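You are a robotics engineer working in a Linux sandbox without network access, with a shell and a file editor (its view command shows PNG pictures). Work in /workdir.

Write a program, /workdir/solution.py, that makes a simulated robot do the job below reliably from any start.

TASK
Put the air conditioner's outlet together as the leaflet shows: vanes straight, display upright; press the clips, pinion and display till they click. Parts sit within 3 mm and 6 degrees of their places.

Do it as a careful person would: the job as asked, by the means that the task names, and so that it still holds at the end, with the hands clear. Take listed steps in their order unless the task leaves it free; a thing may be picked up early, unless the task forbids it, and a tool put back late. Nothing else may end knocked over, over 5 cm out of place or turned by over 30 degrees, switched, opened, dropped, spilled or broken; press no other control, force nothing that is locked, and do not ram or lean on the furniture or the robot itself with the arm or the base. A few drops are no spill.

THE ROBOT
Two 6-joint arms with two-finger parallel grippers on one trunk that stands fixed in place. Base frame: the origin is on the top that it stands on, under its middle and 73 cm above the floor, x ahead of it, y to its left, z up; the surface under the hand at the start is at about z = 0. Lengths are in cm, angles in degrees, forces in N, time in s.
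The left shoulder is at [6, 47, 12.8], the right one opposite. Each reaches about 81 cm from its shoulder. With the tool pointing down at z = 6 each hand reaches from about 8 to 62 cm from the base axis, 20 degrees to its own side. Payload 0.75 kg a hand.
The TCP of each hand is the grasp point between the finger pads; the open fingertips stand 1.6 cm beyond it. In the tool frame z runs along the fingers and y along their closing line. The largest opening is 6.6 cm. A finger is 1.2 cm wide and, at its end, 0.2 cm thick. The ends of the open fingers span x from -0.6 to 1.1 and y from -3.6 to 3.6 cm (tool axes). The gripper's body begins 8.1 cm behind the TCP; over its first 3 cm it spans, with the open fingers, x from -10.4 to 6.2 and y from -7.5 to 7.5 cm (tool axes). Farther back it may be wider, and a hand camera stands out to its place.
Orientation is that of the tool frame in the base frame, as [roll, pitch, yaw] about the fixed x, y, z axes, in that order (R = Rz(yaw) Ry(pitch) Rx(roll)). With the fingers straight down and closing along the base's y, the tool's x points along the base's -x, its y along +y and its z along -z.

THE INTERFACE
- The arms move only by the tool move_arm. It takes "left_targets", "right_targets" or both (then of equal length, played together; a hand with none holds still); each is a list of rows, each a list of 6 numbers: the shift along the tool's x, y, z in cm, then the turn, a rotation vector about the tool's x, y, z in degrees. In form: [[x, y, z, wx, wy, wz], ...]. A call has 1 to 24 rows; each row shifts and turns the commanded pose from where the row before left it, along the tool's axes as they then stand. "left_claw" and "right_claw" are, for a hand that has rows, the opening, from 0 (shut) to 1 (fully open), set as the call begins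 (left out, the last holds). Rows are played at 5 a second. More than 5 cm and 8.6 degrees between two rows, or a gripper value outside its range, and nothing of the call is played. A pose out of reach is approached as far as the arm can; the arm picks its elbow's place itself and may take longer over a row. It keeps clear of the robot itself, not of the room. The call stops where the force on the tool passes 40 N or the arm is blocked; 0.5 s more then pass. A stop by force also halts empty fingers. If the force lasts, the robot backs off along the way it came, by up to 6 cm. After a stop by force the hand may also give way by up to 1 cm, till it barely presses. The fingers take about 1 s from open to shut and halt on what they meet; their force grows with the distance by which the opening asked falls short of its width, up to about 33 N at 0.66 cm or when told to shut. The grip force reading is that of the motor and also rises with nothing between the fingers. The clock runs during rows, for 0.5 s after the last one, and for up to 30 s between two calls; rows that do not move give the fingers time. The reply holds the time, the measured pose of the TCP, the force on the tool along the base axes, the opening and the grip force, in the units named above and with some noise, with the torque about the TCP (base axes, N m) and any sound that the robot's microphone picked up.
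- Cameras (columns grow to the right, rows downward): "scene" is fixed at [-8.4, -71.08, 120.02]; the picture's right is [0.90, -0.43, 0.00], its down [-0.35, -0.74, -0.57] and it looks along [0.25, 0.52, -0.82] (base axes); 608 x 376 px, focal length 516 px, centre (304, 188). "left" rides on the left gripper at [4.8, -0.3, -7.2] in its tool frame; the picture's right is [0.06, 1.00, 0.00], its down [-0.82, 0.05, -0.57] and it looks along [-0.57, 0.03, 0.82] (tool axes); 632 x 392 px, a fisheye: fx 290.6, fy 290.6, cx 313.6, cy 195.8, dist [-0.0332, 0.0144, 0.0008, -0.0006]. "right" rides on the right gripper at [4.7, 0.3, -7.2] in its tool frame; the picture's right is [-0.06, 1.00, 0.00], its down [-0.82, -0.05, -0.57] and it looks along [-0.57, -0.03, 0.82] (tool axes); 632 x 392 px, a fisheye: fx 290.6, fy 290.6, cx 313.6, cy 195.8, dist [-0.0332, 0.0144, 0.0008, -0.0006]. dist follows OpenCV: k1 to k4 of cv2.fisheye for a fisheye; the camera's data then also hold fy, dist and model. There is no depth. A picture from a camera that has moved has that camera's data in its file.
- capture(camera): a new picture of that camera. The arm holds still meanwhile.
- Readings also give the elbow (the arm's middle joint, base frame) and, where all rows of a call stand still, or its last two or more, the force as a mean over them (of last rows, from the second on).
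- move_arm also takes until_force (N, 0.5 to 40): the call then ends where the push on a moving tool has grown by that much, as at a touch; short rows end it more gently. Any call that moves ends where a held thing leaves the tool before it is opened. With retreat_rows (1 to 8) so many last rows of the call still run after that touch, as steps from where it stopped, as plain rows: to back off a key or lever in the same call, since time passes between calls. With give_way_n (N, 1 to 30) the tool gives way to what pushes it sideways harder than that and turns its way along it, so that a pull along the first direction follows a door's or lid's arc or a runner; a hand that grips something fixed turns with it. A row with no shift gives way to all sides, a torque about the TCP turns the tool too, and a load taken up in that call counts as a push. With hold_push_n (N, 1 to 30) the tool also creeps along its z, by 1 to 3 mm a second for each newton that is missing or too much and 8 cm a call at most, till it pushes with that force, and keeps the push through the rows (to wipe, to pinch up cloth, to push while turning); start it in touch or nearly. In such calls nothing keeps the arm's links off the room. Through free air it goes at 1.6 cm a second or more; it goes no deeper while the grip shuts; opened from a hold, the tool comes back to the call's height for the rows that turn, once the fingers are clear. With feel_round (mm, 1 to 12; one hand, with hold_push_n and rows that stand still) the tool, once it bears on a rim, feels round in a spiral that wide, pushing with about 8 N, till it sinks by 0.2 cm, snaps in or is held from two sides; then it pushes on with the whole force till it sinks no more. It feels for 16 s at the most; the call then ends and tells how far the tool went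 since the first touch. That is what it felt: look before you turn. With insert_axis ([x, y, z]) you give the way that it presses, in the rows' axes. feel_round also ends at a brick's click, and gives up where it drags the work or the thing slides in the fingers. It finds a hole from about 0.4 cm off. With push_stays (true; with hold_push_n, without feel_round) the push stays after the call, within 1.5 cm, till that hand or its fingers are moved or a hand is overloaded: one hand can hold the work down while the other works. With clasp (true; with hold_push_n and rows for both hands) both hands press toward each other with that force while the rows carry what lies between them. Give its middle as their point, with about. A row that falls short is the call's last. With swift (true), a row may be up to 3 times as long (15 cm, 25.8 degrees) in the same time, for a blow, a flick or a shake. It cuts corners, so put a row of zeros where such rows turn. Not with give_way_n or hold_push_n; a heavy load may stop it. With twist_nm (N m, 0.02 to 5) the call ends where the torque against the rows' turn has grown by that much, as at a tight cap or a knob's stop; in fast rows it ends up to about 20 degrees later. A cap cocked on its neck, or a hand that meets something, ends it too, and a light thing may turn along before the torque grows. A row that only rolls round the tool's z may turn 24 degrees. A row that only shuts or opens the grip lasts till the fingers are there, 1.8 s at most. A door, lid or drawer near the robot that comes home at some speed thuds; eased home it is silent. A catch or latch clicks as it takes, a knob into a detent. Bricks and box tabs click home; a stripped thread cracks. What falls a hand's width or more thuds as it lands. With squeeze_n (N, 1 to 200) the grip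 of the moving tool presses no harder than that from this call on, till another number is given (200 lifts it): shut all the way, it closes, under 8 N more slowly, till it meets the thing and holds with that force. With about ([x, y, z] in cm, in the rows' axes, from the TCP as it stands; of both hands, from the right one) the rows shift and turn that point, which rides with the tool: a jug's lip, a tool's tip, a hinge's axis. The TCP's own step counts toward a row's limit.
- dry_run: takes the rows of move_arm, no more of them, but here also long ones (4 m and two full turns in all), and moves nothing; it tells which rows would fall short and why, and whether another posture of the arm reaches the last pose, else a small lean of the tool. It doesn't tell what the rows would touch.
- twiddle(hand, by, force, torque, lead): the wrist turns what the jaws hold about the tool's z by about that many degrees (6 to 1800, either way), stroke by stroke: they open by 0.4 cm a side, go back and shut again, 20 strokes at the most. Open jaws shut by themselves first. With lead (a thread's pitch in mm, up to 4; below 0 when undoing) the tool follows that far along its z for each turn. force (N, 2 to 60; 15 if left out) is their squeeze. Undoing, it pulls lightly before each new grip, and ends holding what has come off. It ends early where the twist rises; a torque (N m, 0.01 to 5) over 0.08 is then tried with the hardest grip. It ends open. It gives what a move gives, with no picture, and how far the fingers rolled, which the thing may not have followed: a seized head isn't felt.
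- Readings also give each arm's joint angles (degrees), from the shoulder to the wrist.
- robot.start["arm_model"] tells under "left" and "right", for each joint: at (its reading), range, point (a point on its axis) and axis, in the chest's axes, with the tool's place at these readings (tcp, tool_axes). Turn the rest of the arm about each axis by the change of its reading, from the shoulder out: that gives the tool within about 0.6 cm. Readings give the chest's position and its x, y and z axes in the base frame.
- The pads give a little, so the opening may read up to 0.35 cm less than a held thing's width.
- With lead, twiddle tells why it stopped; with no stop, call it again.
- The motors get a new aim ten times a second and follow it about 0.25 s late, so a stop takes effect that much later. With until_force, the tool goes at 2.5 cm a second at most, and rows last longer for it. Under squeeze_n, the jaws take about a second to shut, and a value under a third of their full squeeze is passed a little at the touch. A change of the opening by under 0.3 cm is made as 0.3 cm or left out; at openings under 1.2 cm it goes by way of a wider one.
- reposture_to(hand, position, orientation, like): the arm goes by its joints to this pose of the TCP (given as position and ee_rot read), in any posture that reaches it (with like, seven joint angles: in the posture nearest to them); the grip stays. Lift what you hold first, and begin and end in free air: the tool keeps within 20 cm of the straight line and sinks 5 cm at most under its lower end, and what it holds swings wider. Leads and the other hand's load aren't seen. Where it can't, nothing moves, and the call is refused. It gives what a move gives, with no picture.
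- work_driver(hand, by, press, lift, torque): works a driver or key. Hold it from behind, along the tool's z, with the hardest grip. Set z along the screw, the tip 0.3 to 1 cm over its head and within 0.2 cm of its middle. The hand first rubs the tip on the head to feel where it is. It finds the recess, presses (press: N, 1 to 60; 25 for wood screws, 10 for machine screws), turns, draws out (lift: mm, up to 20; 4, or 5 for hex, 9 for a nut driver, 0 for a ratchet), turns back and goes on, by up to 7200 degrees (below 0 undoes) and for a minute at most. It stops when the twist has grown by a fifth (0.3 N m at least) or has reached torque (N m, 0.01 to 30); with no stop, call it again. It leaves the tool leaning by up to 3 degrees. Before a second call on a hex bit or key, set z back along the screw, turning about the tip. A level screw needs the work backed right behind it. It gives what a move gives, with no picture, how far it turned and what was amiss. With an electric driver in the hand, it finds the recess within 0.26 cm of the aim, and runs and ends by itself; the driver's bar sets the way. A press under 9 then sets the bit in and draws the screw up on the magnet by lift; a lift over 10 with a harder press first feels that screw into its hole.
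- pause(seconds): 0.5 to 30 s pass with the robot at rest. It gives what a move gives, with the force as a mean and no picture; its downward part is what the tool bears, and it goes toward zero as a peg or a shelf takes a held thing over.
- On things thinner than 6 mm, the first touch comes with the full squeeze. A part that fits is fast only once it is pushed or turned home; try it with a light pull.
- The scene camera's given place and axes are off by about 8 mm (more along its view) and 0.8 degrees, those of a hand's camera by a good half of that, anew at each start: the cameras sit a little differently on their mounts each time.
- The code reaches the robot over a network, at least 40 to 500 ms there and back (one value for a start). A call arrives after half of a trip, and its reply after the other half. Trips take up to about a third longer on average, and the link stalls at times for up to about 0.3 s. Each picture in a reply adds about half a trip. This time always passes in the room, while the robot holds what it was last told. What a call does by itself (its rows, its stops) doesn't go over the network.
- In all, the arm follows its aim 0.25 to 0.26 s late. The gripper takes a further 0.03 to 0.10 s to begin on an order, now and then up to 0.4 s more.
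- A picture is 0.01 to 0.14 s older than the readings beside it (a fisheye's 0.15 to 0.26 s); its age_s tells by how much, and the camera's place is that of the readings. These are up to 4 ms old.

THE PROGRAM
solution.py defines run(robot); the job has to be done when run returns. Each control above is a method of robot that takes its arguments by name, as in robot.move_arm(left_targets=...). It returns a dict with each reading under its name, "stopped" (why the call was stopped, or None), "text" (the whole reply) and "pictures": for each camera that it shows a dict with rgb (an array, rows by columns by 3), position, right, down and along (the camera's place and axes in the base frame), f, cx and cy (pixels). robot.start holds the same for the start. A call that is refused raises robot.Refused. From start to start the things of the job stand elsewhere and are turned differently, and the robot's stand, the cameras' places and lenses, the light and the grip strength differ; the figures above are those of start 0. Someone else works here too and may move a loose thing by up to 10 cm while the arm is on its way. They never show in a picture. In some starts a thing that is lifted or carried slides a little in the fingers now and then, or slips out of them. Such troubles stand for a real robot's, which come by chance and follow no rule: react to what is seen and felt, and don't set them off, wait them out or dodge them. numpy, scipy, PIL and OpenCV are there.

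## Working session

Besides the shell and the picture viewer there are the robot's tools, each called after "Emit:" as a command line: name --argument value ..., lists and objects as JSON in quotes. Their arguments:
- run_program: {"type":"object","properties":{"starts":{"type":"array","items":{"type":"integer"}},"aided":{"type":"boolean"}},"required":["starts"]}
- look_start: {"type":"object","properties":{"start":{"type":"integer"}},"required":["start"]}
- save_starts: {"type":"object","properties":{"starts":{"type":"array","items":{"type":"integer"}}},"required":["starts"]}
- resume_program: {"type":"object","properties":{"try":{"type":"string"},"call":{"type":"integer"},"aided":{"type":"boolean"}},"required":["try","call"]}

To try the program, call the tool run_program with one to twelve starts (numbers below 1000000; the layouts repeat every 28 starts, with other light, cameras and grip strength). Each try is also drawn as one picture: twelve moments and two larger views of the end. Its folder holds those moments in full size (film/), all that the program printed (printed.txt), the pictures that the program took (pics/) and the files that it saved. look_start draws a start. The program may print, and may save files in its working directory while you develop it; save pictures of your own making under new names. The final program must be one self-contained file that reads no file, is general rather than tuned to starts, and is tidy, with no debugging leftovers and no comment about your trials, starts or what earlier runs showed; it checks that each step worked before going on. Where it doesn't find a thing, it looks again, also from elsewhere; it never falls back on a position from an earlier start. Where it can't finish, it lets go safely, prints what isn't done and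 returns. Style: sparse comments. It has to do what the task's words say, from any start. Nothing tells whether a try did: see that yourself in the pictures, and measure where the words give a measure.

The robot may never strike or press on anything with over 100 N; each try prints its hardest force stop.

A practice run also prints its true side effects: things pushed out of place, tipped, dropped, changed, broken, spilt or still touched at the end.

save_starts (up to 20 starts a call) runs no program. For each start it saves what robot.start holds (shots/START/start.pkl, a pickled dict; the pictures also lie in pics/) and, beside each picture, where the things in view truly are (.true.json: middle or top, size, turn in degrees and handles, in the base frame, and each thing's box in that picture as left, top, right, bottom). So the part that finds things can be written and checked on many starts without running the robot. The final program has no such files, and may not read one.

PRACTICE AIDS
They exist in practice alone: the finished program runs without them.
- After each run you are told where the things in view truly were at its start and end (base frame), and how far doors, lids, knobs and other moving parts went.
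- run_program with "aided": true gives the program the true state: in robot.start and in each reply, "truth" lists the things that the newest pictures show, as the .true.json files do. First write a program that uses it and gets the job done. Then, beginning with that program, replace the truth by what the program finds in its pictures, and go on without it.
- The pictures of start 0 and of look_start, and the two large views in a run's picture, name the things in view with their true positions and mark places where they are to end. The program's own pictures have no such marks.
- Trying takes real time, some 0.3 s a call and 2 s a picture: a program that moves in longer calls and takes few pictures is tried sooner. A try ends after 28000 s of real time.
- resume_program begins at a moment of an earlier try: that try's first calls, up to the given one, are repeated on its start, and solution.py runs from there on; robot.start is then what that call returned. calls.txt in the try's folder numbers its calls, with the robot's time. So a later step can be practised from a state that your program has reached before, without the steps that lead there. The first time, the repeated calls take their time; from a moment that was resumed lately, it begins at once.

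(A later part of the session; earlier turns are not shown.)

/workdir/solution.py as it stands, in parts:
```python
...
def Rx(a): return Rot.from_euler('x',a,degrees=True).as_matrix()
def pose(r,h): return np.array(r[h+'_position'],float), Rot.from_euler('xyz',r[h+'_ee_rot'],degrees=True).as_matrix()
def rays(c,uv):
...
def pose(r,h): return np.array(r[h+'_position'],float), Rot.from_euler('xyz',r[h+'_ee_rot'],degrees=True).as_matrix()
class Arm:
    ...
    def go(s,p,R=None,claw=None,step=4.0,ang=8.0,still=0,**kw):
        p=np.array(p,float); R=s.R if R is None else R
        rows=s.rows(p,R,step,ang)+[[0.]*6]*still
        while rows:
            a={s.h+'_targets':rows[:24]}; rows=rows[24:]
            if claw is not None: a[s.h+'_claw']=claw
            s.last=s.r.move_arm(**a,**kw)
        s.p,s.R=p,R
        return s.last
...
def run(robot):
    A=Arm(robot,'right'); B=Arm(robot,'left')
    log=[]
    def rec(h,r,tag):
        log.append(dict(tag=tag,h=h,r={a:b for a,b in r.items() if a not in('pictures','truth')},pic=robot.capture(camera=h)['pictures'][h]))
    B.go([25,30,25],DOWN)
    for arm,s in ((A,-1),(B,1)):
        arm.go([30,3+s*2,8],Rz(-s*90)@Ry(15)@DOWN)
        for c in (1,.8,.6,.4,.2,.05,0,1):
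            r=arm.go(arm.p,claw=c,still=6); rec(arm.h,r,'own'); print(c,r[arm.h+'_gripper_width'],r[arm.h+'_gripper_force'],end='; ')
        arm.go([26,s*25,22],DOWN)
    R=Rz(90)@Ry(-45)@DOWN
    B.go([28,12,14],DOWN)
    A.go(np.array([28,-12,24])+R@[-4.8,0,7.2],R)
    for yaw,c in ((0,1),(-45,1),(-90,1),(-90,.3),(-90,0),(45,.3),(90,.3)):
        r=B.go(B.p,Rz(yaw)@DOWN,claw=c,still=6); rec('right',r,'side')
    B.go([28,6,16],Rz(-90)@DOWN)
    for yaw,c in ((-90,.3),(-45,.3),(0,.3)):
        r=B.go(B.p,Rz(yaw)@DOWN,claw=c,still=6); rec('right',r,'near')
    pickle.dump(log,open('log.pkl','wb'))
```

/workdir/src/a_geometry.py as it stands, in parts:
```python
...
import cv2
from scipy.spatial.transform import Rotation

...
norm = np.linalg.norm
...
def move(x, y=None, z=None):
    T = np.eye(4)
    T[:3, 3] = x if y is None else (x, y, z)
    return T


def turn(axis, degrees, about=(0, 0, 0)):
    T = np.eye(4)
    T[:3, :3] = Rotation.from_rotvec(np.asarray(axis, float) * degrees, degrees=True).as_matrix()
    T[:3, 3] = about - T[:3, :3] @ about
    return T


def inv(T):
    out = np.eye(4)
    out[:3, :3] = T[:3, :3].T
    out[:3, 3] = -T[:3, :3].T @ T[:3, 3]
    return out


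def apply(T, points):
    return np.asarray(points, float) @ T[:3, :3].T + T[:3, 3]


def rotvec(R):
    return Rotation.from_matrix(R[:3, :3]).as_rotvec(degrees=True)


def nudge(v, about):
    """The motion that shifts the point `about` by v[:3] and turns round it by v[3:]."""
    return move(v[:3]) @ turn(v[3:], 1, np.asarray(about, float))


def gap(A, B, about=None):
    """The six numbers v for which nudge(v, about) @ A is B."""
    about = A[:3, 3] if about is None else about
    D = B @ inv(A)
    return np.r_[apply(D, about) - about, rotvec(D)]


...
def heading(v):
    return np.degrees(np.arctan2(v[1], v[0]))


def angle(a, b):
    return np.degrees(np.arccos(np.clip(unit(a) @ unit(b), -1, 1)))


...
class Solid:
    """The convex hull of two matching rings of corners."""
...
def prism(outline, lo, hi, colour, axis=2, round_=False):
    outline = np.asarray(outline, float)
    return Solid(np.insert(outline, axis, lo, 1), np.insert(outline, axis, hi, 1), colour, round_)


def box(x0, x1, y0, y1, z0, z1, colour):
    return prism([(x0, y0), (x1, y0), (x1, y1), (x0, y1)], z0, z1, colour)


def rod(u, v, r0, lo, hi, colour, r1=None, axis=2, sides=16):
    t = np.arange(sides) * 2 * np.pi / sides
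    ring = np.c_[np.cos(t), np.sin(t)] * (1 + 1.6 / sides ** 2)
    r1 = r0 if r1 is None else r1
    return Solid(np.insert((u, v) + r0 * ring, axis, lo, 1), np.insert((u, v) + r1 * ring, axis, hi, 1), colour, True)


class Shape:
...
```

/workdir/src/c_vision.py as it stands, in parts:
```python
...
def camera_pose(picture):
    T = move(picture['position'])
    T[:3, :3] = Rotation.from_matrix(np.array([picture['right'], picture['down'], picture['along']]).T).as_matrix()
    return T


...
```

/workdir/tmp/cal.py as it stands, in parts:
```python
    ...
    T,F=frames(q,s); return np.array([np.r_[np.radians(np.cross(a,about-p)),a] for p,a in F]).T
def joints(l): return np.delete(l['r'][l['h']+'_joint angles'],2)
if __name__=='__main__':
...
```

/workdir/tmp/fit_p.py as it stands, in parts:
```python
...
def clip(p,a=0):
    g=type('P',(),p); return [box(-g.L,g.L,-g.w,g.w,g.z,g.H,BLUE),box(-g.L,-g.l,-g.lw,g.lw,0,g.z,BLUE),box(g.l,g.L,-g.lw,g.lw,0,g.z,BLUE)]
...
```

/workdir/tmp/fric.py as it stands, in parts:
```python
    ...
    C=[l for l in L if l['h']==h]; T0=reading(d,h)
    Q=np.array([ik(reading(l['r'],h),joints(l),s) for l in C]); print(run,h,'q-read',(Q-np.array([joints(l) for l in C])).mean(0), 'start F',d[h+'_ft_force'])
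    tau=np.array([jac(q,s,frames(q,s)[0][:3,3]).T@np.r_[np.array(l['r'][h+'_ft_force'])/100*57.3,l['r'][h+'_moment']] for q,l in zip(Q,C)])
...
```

```bash
cd /workdir; cat > src/b_parts.py <<'E'


# ---------------------------------------------------------------- the parts
# Housing axes: x toward its tall wall, y toward the display, z up. Each part's axes are parallel to
# these when it is in its place.

WHITE, FLOOR, GREY, BLACK = (205, 205, 210), (135, 138, 146), (140, 143, 152), (42, 42, 44)
BLUE, WOOD, CREAM, BRASS = (60, 105, 175), (205, 165, 105), (215, 210, 175), (165, 125, 45)
DECK = .5
PEG_X, PEG_TOP = 1.38, 2.19
PEG_Y = [12.75, 9.25, 5.75, 2.25, -2.25, -5.75, -9.25, -12.75]
POST_X, POST_Y, POST_TOP = -3.22, 15.1, 3.5
CRANK = 3.0
MOTOR_AT, DISPLAY_AT = (2.58, -18.06), (1.78, 18.06)


def housing_shape():
    s = [box(-6.42, 6.42, -20.2, 20.2, 0, DECK, WHITE), box(-6.03, 6.02, -14.3, 14.3, DECK, DECK + .01, FLOOR),
         box(6.02, 6.42, -20.2, 20.2, DECK, 2.59, WHITE), box(-6.42, -6.03, -14.38, 14.38, DECK, 2.46, WHITE)]
    s += [rod(PEG_X, y, .215, DECK, PEG_TOP, WHITE, sides=10) for y in PEG_Y]
    for side in (-1, 1):
        y0, y1 = side * POST_Y - .58, side * POST_Y + .58
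        s += [box(POST_X - .99, POST_X + .99, y0, y1, DECK, 2.3, WHITE),
              box(POST_X - .99, POST_X - .41, y0, y1, 2.3, POST_TOP, WHITE),
              box(POST_X + .41, POST_X + .99, y0, y1, 2.3, POST_TOP, WHITE),
              box(6.42, 8.35, side * 17 - 1.2, side * 17 + 1.2, 0, .2, (170, 170, 176))]
    (x, y), (u, v) = DISPLAY_AT, MOTOR_AT
    rims = [(x - 3.19, x - 2.85, y - 1.97, y + 1.97), (x + 2.85, x + 3.19, y - 1.97, y + 1.97),
            (x - 2.85, x + 2.85, y - 1.97, y - 1.63), (x - 2.85, x + 2.85, y + 1.63, y + 1.97),
            (u - 3.41, u - 2.9, v - 1.96, v + 1.96), (u + 1.45, u + 1.96, v - 1.96, v + 1.96),
            (u - 2.9, u + 1.45, v - 1.96, v - 1.45), (u - 2.9, u + 1.45, v + 1.45, v + 1.96),
            (u - 2.9, u - 1.45, v - 1.45, v - .8), (u - 2.9, u - 1.45, v + .8, v + 1.45)]
    return Shape(s + [box(*rim, DECK, 1.29, WHITE) for rim in rims])


def vane_shape():
    blade = [(-1.38, 2.25), (1.77, 2.25), (1.77, 5.15), (1.43, 5.48), (-1.04, 4.87), (-1.38, 4.53)]
    return Shape([rod(0, 0, .64, 0, 2.07, BLACK), rod(0, 0, .64, 2.07, 2.56, BLACK, .13),
                  prism(blade, -.118, .118, BLACK, axis=1), box(.3, 3.77, -.118, .118, .02, 2.98, BLACK),
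                  rod(CRANK, 0, .49, 2.98, 3.18, BLACK, sides=12), rod(CRANK, 0, .205, 3.18, 4.12, BLACK, sides=8),
                  rod(CRANK, 0, .205, 4.12, 4.36, BLACK, .05, sides=8)])


def bar_shape():
    ends = [-6.2] + [(i - 1.5) * 3.5 + k * .33 for i in range(4) for k in (-1, 1)] + [6.2]
    s = [box(-.65, -.33, -6.2, 6.2, 0, .4, GREY), box(.33, .65, -6.2, 6.2, 0, .4, GREY)]
    s += [box(-.33, .33, a, b, 0, .4, GREY) for a, b in zip(ends[::2], ends[1::2])]
    return Shape(s + [box(-.45, .45, -.64, .64, .4, 2.4, GREY)])


def flap_shape():
    section = [(-3.75, -.25), (-3.75, -.2), (-1.2, .6), (.75, .1), (.75, -.35)]
    return Shape([prism(section, -14.1, 14.1, WHITE, axis=1, round_=True),
                  rod(0, 0, .3, -16, -14.1, WHITE, axis=1, sides=12), rod(0, 0, .3, 14.1, 16, WHITE, axis=1, sides=12)])


def clip_shape():
    return Shape([box(-1.35, 1.35, -.6, .6, 1.06, 1.5, BLUE), box(-1.35, -1.07, -.6, .6, 0, 1.06, BLUE),
                  box(1.07, 1.35, -.6, .6, 0, 1.06, BLUE)], .07)


def motor_shape():
    return Shape([rod(0, 0, 1.4, 0, 1.89, (90, 70, 50), sides=24), rod(0, 0, 1.4, 1.89, 1.9, (175, 175, 168), sides=24),
                  box(-2.21, -1.1, -.75, .75, 0, 1.67, (45, 75, 180)), rod(0, 0, .45, 1.9, 2.1, BRASS),
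                  rod(0, 0, .25, 2.1, 2.9, BRASS, sides=12)])


def pinion_shape():
    return Shape([rod(0, 0, .65, 0, .86, CREAM), rod(0, 0, 1.08, .86, 1.7, CREAM, sides=24)])


def display_shape():
    return Shape([box(-2.8, 2.8, -1.6, 1.6, 0, 2.2, (52, 52, 56)), box(-2.32, 2.32, -1.3, 1.3, 2.2, 2.21, (34, 34, 36)),
                  box(-1.39, -1.0, -.54, .54, 2.21, 2.22, (75, 165, 215))])


def fingers_shape(opening):
    """Both fingers in tool axes; only their straight front part is matched with pictures."""
    def ring(side, x0, x1, y0, y1, z):
        return [(x, side * (opening / 2 + y), z) for x, y in ((x0, y0), (x1, y0), (x1, y1), (x0, y1))]

    s = []
    for side in (-1, 1):
        rings = [ring(side, -.19, .81, 0, .15, TIP), ring(side, -1.83, 1.72, .45, 2.21, -3),
                 ring(side, -2.8, 2.7, .6, 2.7, -4.8), ring(side, -2.4, 2.3, .6, 2.7, -8.1)]
        s += [Solid(a, b, (34, 34, 34)) for a, b in zip(rings, rings[1:])]
    shape = Shape(s, .06)
    shape.outer &= shape.points[:, 2] > -2.2
    return shape


TIP = 1.62
PAD = np.array([.31, 0, TIP])
HOUSING, VANE, BAR, FLAP = housing_shape(), vane_shape(), bar_shape(), flap_shape()
CLIP, MOTOR, PINION, DISPLAY = clip_shape(), motor_shape(), pinion_shape(), display_shape()
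TRAY = Shape([box(-2.78, 13.53, -8.58, 8.58, 0, .8, WOOD)])
TRAY_PEGS = [move(8.8 * row, 4.2 * (i - 1.5), .8) for row in (0, 1) for i in range(4)]
BAR_REST = Shape([box(-4.64, 4.64, -4.1, -3.1, 0, .8, WOOD), box(-4.64, 4.64, 3.1, 4.1, 0, .8, WOOD),
                  box(-.7, .7, -3.1, 3.1, 0, .2, WOOD)])
E
cat > src/d_arm.py <<'E'


# ---------------------------------------------------------------- one arm

class Trouble(Exception):
    pass


class Arm:
    """An arm with soft joints. `pose` is where the tool truly is, as far as the pictures have told."""

    OPEN = 6.6
    SLACK = np.array([.13, .4, .45, .12, .2, .08])

    def __init__(self, robot, side):
        self.robot, self.side = robot, side
        model = robot.start['arm_model'][side]
        points = np.array(model['point'])
        self.sign = np.sign(model['axis'][0][2])
        self.shoulder = points[1] + robot.start['chest position']
        self.upper, self.fore = norm(points[3] - points[1]), norm(points[5] - points[3])
        self.hand = norm(model['tcp'] - points[5])
        self.crook = angle(points[3] - points[1], Z) * np.sign(
            np.cross(Z, points[3] - points[1]) @ model['axis'][1]) - model['at'][1]
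        self.limits = np.delete(np.array(model['range'], float), 2, 0)
        self.windup = np.zeros(6)
        self.fixes, self.offsets, self.learnt = [], np.zeros(6), None
        self.held = None
        self.claw = 1.0
        self.read(robot.start)
        self.mount = inv(self.chain(self.q)[0]) @ camera_pose(robot.start['pictures'][side])

    # kinematics

    def chain(self, q):
        """The tool's pose for joint angles q, and a point and an axis for each joint."""
        s, c = self.sign, np.radians(self.crook)
        links = [(Z * s, (0, 0, 0)), (Y, (self.upper * np.sin(c), 0, self.upper * np.cos(c))), (Y, (0, 0, 0)),
                 (Z * s, (0, 0, self.fore)), (Y, (0, 0, 0)), (Z * s, (0, 0, self.hand))]
        turns = Rotation.from_rotvec([axis * a for (axis, _), a in zip(links, q)], degrees=True).as_matrix()
        R, p, joints = np.eye(3), self.shoulder, []
        for (axis, link), step in zip(links, turns):
            joints.append((p, R @ axis))
            R = R @ step
            p = p + R @ link
        T = move(p)
        T[:3, :3] = R
        return T, np.array(joints)

    def solve(self, T):
        d = T[:3, 3] - self.hand * T[:3, 2] - self.shoulder
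        r, far = np.hypot(*d[:2]), min(norm(d), self.upper + self.fore - .01)
        lean = np.arctan2(r, d[2]) - np.arccos((self.upper ** 2 + far ** 2 - self.fore ** 2) / (2 * self.upper * far))
        fore = np.degrees(np.arctan2(r - self.upper * np.sin(lean), d[2] - self.upper * np.cos(lean)))
        M = Rotation.from_euler('ZY', [heading(d), fore], degrees=True).as_matrix().T @ T[:3, :3]
        lift = np.degrees(lean) - self.crook
        return np.array([self.sign * heading(d), lift, fore - lift, self.sign * heading(M[:2, 2]),
                         np.degrees(np.arccos(np.clip(M[2, 2], -1, 1))), self.sign * heading((-M[2, 0], M[2, 1]))])

    def jacobian(self, q, about):
        joints = self.chain(q)[1]
        return np.vstack([np.radians(np.cross(joints[:, 1], about - joints[:, 0])).T, joints[:, 1].T])

    # what the readings miss: joint offsets, sag, a base offset and a smooth remainder

    DEVIATION = np.array([2, 1.2, 1.2, 2.5, 2, 2.5] + [.6] * 4 + [1.2, 1.2, .1] + [.05] * 3 + [.3] * 3)
    REMAINDER = np.diag([.08] * 3 + [.2] * 3) ** 2

    def features(self, q):
        T, joints = self.chain(q + self.offsets)
        J = self.jacobian(q + self.offsets, T[:3, 3])
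        lever = np.cross(T[:3, 3] - 11 * T[:3, 2] - joints[1:5, 0], -Z)
        sag = (lever * joints[1:5, 1]).sum(1) / (50, 30, 9, 9)
        return T, np.hstack([J, J[:, 1:5] * sag, np.eye(6)[:, :3], np.kron(np.eye(2), T[:3, :3])]) * self.DEVIATION

    def likeness(self, q):
        return np.exp(-((np.array([fix[0] for fix in self.fixes]) - q) ** 2).sum(1) / (2 * 25 ** 2))

    def learn(self, pose, cov):
        """Takes in that the tool is now at `pose`."""
        noise = cov + np.diag([.012] * 3 + [.04] * 3) ** 2
        apart = [fix for fix in self.fixes if abs(fix[0] - self.q).max() > 2.5]
        self.fixes = apart[:6] + apart[6:][-34:] + [(self.q, pose, noise)]
        for _ in range(2 if len(self.fixes) < 8 else 1):
            if self.learnt:
                self.offsets = self.learnt[3]
            poses, A = zip(*(self.features(fix[0]) for fix in self.fixes))
            A = np.vstack(A)
            y = np.concatenate([gap(T, fix[1]) for T, fix in zip(poses, self.fixes)])
            y += A[:, :6] @ (self.offsets / self.DEVIATION[:6])
            K = A @ A.T + np.kron([self.likeness(fix[0]) for fix in self.fixes], self.REMAINDER)
            K = np.linalg.inv(K + block_diag(*[fix[2] for fix in self.fixes]))
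            self.learnt = A, K, K @ y, (A.T @ K @ y * self.DEVIATION)[:6]
        self.pose = self.predict(self.q)

    def predict(self, q, doubt=False):
        T, a = self.features(q)
        cov = a @ a.T + self.REMAINDER
        if self.learnt:
            A, K, weights, _ = self.learnt
            k = a @ A.T + np.kron(self.likeness(q), self.REMAINDER)
            T = nudge(k @ weights - a[:, :6] @ (self.offsets / self.DEVIATION[:6]), T[:3, 3]) @ T
            cov = cov - k @ K @ k.T
        return cov if doubt else T

    def joints_for(self, T):
        q = self.solve(T) - self.offsets
        for _ in range(2):
            q = self.solve(T @ inv(self.predict(q)) @ self.chain(q)[0])
        return q

    def in_range(self, q):
        return bool((q > self.limits[:, 0] + 5).all() and (q < self.limits[:, 1] - 5).all()
                    and 30 < q[2] < 165 and q[4] > 18 and abs(q[3]) < 110)

    # moving

    def read(self, reply):
        self.reply = reply
        T = move(reply[self.side + '_position'])
        T[:3, :3] = Rotation.from_euler('xyz', reply[self.side + '_ee_rot'], degrees=True).as_matrix()
        q = np.delete(np.array(reply[self.side + '_joint angles'], float), 2)
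        F = self.chain(q)[0]
        J = self.jacobian(q, F[:3, 3]) / np.repeat([.01, .06], 3)[:, None]
        self.q = q + np.linalg.solve(J.T @ J + np.eye(6) / .06 ** 2, J.T @ (gap(F, T) / np.repeat([.01, .06], 3)))
        self.pose = self.predict(self.q)
        self.width = reply[self.side + '_gripper_width']
        self.force = np.array(reply[self.side + '_ft_force'], float)

    def play(self, path, claw=None, still=0, **options):
        """Follows a list of joint angles, taking up each joint's slack. Returns why it stopped, if it did."""
        aims, last, windup = [self.q + self.windup], self.q, self.windup
        for q in path:
            step = q - last
            windup = windup + (np.sign(step) * self.SLACK - windup) * np.clip(abs(step) / .03, 0, 1)
            aims.append(q + windup)
            last = q
        poses = [self.chain(q)[0] for q in aims]
        rows = []
        for A, B in zip(poses, poses[1:]):
            D = inv(A) @ B
            n = int(max(norm(D[:3, 3]) / 4.9, norm(rotvec(D)) / 8.5)) + 1
            for i in range(n):
                shift = turn(rotvec(D), -i / n)[:3, :3] @ D[:3, 3] / n
                rows.append([float(v) for v in (*shift, *rotvec(D) / n)])
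        rows += [[0.0] * 6] * still
        if claw is not None:
            self.claw = float(np.clip(claw / self.OPEN, 0, 1))
            options[self.side + '_claw'] = self.claw
        for i in range(0, len(rows), 24):
            self.read(self.robot.move_arm(**{self.side + '_targets': rows[i:i + 24]}, **options))
            if self.reply['stopped']:
                break
        self.lag = aims[-1] - self.q
        self.windup = np.clip(self.lag, -self.SLACK, self.SLACK)
        return self.reply['stopped']

    def line(self, T, step=1.0):
        """Joint angles along the straight way to T."""
        v = gap(self.pose, T)
        n = int(max(norm(v[:3]) / step, norm(v[3:]) / (3 * step))) + 1
        return [self.joints_for(nudge(v * (i + 1) / n, self.pose[:3, 3]) @ self.pose) for i in range(n)]

    def settle(self, T, within=.04, point=PAD, tries=6):
        """Brings the tool to T, until its `point` is that close."""
        for _ in range(tries):
            miss = gap(self.pose, T, apply(self.pose, point))
            if norm(miss[:3]) < within and norm(miss[3:]) < max(.35, 4 * within):
                return True
            self.play(self.line(T), still=1)
        return False
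E
cat > build.py <<'E'
import glob,sys
src=''.join(open(f).read() for f in sorted(glob.glob('/workdir/src/[a-y]_*.py')))
for extra in sys.argv[1:]: src+='\n\n'+open(extra).read()
open('/workdir/solution.py','w').write(src)
E
sed -i 's/^from scipy.spatial.transform import Rotation/from scipy.linalg import block_diag\nfrom scipy.spatial.transform import Rotation/' src/a_geometry.py
cat > tmp/t1.py <<'E'
import pickle
def run(robot):
    np.set_printoptions(suppress=True,precision=2,linewidth=170)
    DOWN=turn(Y,180); log=[]; rng=np.random.default_rng(0)
    arms=[Arm(robot,'left'),Arm(robot,'right')]
    for a in arms:
        s=-a.sign
        print(a.side,a.crook,a.upper,a.fore,a.hand,a.q)
        for P in ((27,s*3,12),(22,s*25,12)):
            a.play(a.line(move(P)@DOWN,4),still=2)
            for rep in range(2):
              for d in (1,-1):
                q0=a.q; S=a.SLACK; a.SLACK=np.zeros(6); a.windup=np.zeros(6)
                a.play([q0+d*np.array([1,-2,2,1,1,1])*k/8 for k in range(1,9)],still=1); a.SLACK=S
                if rep or d<0: print('  b',abs(a.lag)/2)
            a.settle(move(P)@DOWN)
            out=[]
            for k in range(5):
                T=nudge(rng.normal(size=6)*[.15,.15,.15,.5,.5,.5],np.array(P))@move(P)@DOWN; e=[]
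                for i in range(4):
                    a.play(a.line(T),still=1); e.append(round(norm(gap(a.pose,T)[:3]),2))
                out.append(e+[round(norm(gap(a.pose,T)[3:]),2)])
            print('  conv',np.array(out).tolist())
            T=a.pose; e=[]
            for k in range(1,7):
                G=move(0,0,-.3*k)@T; a.play(a.line(G,.15),still=1); e.append(gap(G,a.pose)[:3])
            print('  down',np.array(e).T.round(2).tolist())
        a.play(a.line(move(25,s*30,22)@DOWN,4))
    a=arms[1]; T=move(22,-21,4)@DOWN
    a.play(a.line(move(0,0,8)@T,4),claw=0); a.settle(T)
    def show(t): print(t,a.pose[:3,3],a.force,a.reply['stopped'])
    def raw(dz,n=1,**k): a.read(robot.move_arm(right_targets=[[0,0,dz/n,0,0,0]]*n+[[0]*6]*2,**k))
    for k in range(8):
        raw(.45); show('step')
        if a.force[2]>25: break
    raw(-2,3); show('up2')
    raw(3,10,until_force=6); show('until'); print(a.reply['text'][-500:])
    raw(0); show('still'); raw(-1,3); show('up1')
    raw(0,20,hold_push_n=25); show('hold'); print(a.reply['text'][-500:]); raw(0); show('still'); raw(-1,3); show('up1'); raw(-1,3); show('up1')
    print([k for k in a.reply if k not in robot.start])
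    print(robot.dry_run(right_targets=[[10,-20,0,0,0,0]]))
    raw(-8,3)
E
python3 build.py tmp/t1.py
```

```text
(no output)
```

Emit:
run_program --starts '[0]'

```text
start 0: the program ran to its end; ended at 225 s after 174 calls; force stops 1, the hardest at 51 N; side effects: none; picture: runs/009_start0/film.png
truly, at the start (base frame, cm): air vane middle [22.9, 42.9, 3.5], turned -76.0 degrees; air vane middle [23.9, 38.8, 3.5], turned -76.0 degrees; air vane middle [24.9, 34.7, 3.5], turned -76.0 degrees; air vane middle [26.0, 30.6, 3.5], turned -76.0 degrees; air vane middle [31.4, 45.0, 3.5], turned -76.0 degrees; air vane middle [32.4, 40.9, 3.5], turned -76.0 degrees; air vane middle [33.5, 36.9, 3.5], turned -76.0 degrees; air vane middle [34.5, 32.8, 3.5], turned -76.0 degrees; link bar middle [14.5, -24.4, 1.2], turned -15.0 degrees; link bar middle [38.8, -30.8, 1.2], turned -8.0 degrees; louvre flap middle [41.8, 5.3, 1.6], turned -98.0 degrees; swing motor middle [8.5, -12.9, 1.5], turned 8.0 degrees; bearing clip middle [38.3, -26.1, 0.6], turned -58.0 degrees; bearing clip middle [13.1, 4.2, 0.6], turned 68.0 degrees; drive pinion middle [55.0, -31.3, 0.9], turned -172.0 degrees; display module middle [32.3, -41.0, 1.1], turned 98.0 degrees
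truly, at the end (base frame, cm): air vane middle [22.9, 42.9, 3.5], turned -76.0 degrees; air vane middle [23.9, 38.8, 3.5], turned -76.0 degrees; air vane middle [24.9, 34.7, 3.5], turned -76.0 degrees; air vane middle [26.0, 30.6, 3.5], turned -76.0 degrees; air vane middle [31.4, 45.0, 3.5], turned -76.0 degrees; air vane middle [32.4, 40.9, 3.5], turned -76.0 degrees; air vane middle [33.5, 36.9, 3.5], turned -76.0 degrees; air vane middle [34.5, 32.8, 3.5], turned -76.0 degrees; link bar middle [5.5, -22.3, 1.2], turned -15.0 degrees; link bar middle [38.8, -30.8, 1.2], turned -8.0 degrees; louvre flap middle [41.8, 5.3, 1.6], turned -98.0 degrees; swing motor middle [8.5, -12.9, 1.5], turned 8.0 degrees; bearing clip middle [38.3, -26.1, 0.6], turned -58.0 degrees; bearing clip middle [13.1, 4.2, 0.6], turned 68.0 degrees; drive pinion middle [55.0, -31.3, 0.9], turned -172.0 degrees; display module middle [32.3, -41.0, 1.1], turned 98.0 degrees
] [-0.8 -1.   4.1] None
step [ 22.27 -20.52   3.51] [0.5 1.1 5.1] None
step [ 22.29 -20.42   2.9 ] [2.1 1.5 4.9] None
step [ 22.3  -20.42   2.52] [0.7 0.1 4.5] None
step [ 22.37 -20.31   2.06] [1.  2.1 5.1] None
step [ 22.4  -20.29   1.61] [-0.5  0.3 10. ] None
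step [ 22.4  -20.3    1.61] [-1.3 -2.  22.2] None
up2 [ 22.08 -20.79   2.4 ] [ 1.3  1.8 -7.4] None
until [ 22.32 -20.39   1.66] [ 0.9  0.4 -1.5] stopped in row 8 (right hand): the force on the tool changed by as much as was asked; the commanded pose now lies on the row's line, as far along as the tool got
moment: [0.25, -0.2, 0.02]
right_gripper_width: 0.0
right_gripper_force: 26.0
right_joint angles: [58.4, 5.4, 0.0, 127.7, 0.2, 45.3, 58.3]
right_elbow: [10.6, -39.49, 42.12]
right joints allow a turn about the tool's z of: [110.0, -230.0]
chest position: [0.0, -0.01, 12.81]
chest axes: [[1.0, 0.0, 0.0], [0.0, 1.0, 0.0], [0.0, 0.0, 1.0]]
stopped in row 8 (right hand): the force on the tool changed by as much as was asked; the commanded pose now lies on the row's line, as far along as the tool got
still [ 22.29 -20.44   1.66] [1.4 1.7 0.1] None
up1 [ 22.05 -20.83   2.1 ] [ 1.3  2.4 -7.5] None
hold [ 22.35 -20.47   1.65] [1.4 1.8 1.1] stopped in row 6 (right hand): the force on the tool passed its limit at 51 N (the readings are from after the stop); the commanded pose is now the measured one
pper_width: 0.0
right_gripper_force: 0.1
right_joint angles: [58.2, 5.0, 0.0, 128.2, 0.3, 44.6, 58.0]
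right_elbow: [10.48, -39.69, 42.21]
right joints allow a turn about the tool's z of: [110.0, -230.0]
chest position: [0.0, -0.01, 12.81]
chest axes: [[1.0, 0.0, 0.0], [0.0, 1.0, 0.0], [0.0, 0.0, 1.0]]
stops so far: 1, the hardest at 51 N
stopped in row 6 (right hand): the force on the tool passed its limit at 51 N (the readings are from after the stop); the commanded pose is now the measured one
still [ 22.35 -20.47   1.65] [1.1 0.  2.2] None
up1 [ 22.19 -20.72   2.  ] [ 1.1  0.7 -8.1] None
up1 [ 22.24 -20.78   3.09] [ 1.5  2.3 -6.8] None
['left_mean force', 'right_mean force', "right joints allow a turn about the tool's z of", 'stops so far']
{'stopped': None, 'text': "right hand would fall short: row 1 (row 1: the arm would meet the robot's body; short by 6.1 cm and 0.0 degrees; no clear posture reaches the last pose from here)", 'right hand would fall short': "row 1 (row 1: the arm would meet the robot's body; short by 6.1 cm and 0.0 degrees; no clear posture reaches the last pose from here)", 'pictures': {}}
```

```bash
cd /workdir; cat $(ls -d runs/*start0 | tail -1)/printed.txt
```

```text
left 11.223530581328037 30.589302051534293 30.00583109997122 19.972428495303216 [51.65 14.62 71.69  0.13 94.56 51.38]
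  b [0.18 0.76 0.35 0.25 0.39 0.14]
  b [0.12 0.68 0.22 0.35 0.36 0.1 ]
  b [0.11 0.58 0.12 0.24 0.37 0.  ]
  conv [[0.27, 0.22, 0.24, 0.04, 0.35], [0.62, 0.07, 0.01, 0.46, 0.51], [0.36, 0.21, 0.08, 0.12, 0.41], [0.13, 0.07, 0.15, 0.14, 0.29], [0.44, 0.31, 0.14, 0.18, 0.26]]
  down [[0.04, 0.11, 0.03, -0.06, -0.05, 0.01], [-0.08, -0.12, 0.05, -0.0, -0.04, -0.02], [0.06, 0.31, 0.13, 0.09, 0.06, 0.15]]
  b [0.14 0.28 0.38 0.32 0.05 0.13]
  b [0.01 0.34 0.25 0.29 0.27 0.2 ]
  b [0.09 0.39 0.43 0.41 0.27 0.33]
  conv [[0.07, 0.08, 0.07, 0.06, 0.17], [0.08, 0.1, 0.1, 0.11, 0.4], [0.08, 0.06, 0.09, 0.06, 0.24], [0.09, 0.03, 0.04, 0.1, 0.1], [0.28, 0.06, 0.09, 0.08, 0.34]]
  down [[-0.05, -0.07, -0.07, 0.12, 0.03, 0.03], [-0.01, -0.01, 0.09, -0.06, -0.01, 0.02], [-0.0, -0.14, -0.18, -0.11, -0.2, 0.0]]
right 11.219902246650502 30.585818609283617 30.00317483200736 19.97256618464438 [52.87 21.38 61.66 -0.01 97.91 52.63]
  b [0.03 0.68 0.27 0.14 0.24 0.1 ]
  b [0.02 0.5  0.09 0.15 0.33 0.05]
  b [0.05 0.53 0.02 0.29 0.39 0.04]
  conv [[0.28, 0.29, 0.09, 0.15, 0.25], [0.79, 0.15, 0.17, 0.5, 0.59], [0.4, 0.09, 0.07, 0.16, 0.41], [0.61, 0.17, 0.05, 0.1, 0.26], [0.78, 0.11, 0.27, 0.27, 0.3]]
  down [[-0.01, 0.04, 0.05, -0.08, 0.07, 0.07], [-0.04, 0.04, 0.09, -0.16, 0.11, 0.1], [0.05, 0.08, 0.08, -0.42, 0.09, 0.08]]
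  b [0.08 0.51 0.46 0.09 0.02 0.17]
  b [0.14 0.52 0.56 0.22 0.02 0.22]
  b [0.04 0.3  0.41 0.26 0.1  0.1 ]
  conv [[0.13, 0.11, 0.17, 0.05, 0.23], [0.06, 0.05, 0.14, 0.22, 0.26], [0.06, 0.06, 0.13, 0.04, 0.24], [0.05, 0.14, 0.1, 0.16, 0.24], [0.17, 0.08, 0.04, 0.07, 0.16]]
  down [[0.01, 0.07, -0.07, -0.11, -0.03, -0.02], [-0.18, 0.01, -0.15, -0.12, -0.03, -0.03], [-0.11, -0.04, -0.12, -0.22, -0.07, -0.05]]
step [ 22.06 -20.82   4.  ] [-0.3 -0.6 -0.1] None
step [ 22.23 -20.6    3.9 ] [-0.8 -1.   4.1] None
step [ 22.27 -20.52   3.51] [0.5 1.1 5.1] None
step [ 22.29 -20.42   2.9 ] [2.1 1.5 4.9] None
step [ 22.3  -20.42   2.52] [0.7 0.1 4.5] None
step [ 22.37 -20.31   2.06] [1.  2.1 5.1] None
step [ 22.4  -20.29   1.61] [-0.5  0.3 10. ] None
step [ 22.4  -20.3    1.61] [-1.3 -2.  22.2] None
up2 [ 22.08 -20.79   2.4 ] [ 1.3  1.8 -7.4] None
until [ 22.32 -20.39   1.66] [ 0.9  0.4 -1.5] stopped in row 8 (right hand): the force on the tool changed by as much as was asked; the commanded pose now lies on the row's line, as far along as the tool got
moment: [0.25, -0.2, 0.02]
right_gripper_width: 0.0
right_gripper_force: 26.0
right_joint angles: [58.4, 5.4, 0.0, 127.7, 0.2, 45.3, 58.3]
right_elbow: [10.6, -39.49, 42.12]
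right joints allow a turn about the tool's z of: [110.0, -230.0]
chest position: [0.0, -0.01, 12.81]
chest axes: [[1.0, 0.0, 0.0], [0.0, 1.0, 0.0], [0.0, 0.0, 1.0]]
stopped in row 8 (right hand): the force on the tool changed by as much as was asked; the commanded pose now lies on the row's line, as far along as the tool got
still [ 22.29 -20.44   1.66] [1.4 1.7 0.1] None
up1 [ 22.05 -20.83   2.1 ] [ 1.3  2.4 -7.5] None
hold [ 22.35 -20.47   1.65] [1.4 1.8 1.1] stopped in row 6 (right hand): the force on the tool passed its limit at 51 N (the readings are from after the stop); the commanded pose is now the measured one
pper_width: 0.0
right_gripper_force: 0.1
right_joint angles: [58.2, 5.0, 0.0, 128.2, 0.3, 44.6, 58.0]
right_elbow: [10.48, -39.69, 42.21]
right joints allow a turn about the tool's z of: [110.0, -230.0]
chest position: [0.0, -0.01, 12.81]
chest axes: [[1.0, 0.0, 0.0], [0.0, 1.0, 0.0], [0.0, 0.0, 1.0]]
stops so far: 1, the hardest at 51 N
stopped in row 6 (right hand): the force on the tool passed its limit at 51 N (the readings are from after the stop); the commanded pose is now the measured one
still [ 22.35 -20.47   1.65] [1.1 0.  2.2] None
up1 [ 22.19 -20.72   2.  ] [ 1.1  0.7 -8.1] None
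up1 [ 22.24 -20.78   3.09] [ 1.5  2.3 -6.8] None
['left_mean force', 'right_mean force', "right joints allow a turn about the tool's z of", 'stops so far']
{'stopped': None, 'text': "right hand would fall short: row 1 (row 1: the arm would meet the robot's body; short by 6.1 cm and 0.0 degrees; no clear posture reaches the last pose from here)", 'right hand would fall short': "row 1 (row 1: the arm would meet the robot's body; short by 6.1 cm and 0.0 degrees; no clear posture reaches the last pose from here)", 'pictures': {}}
```

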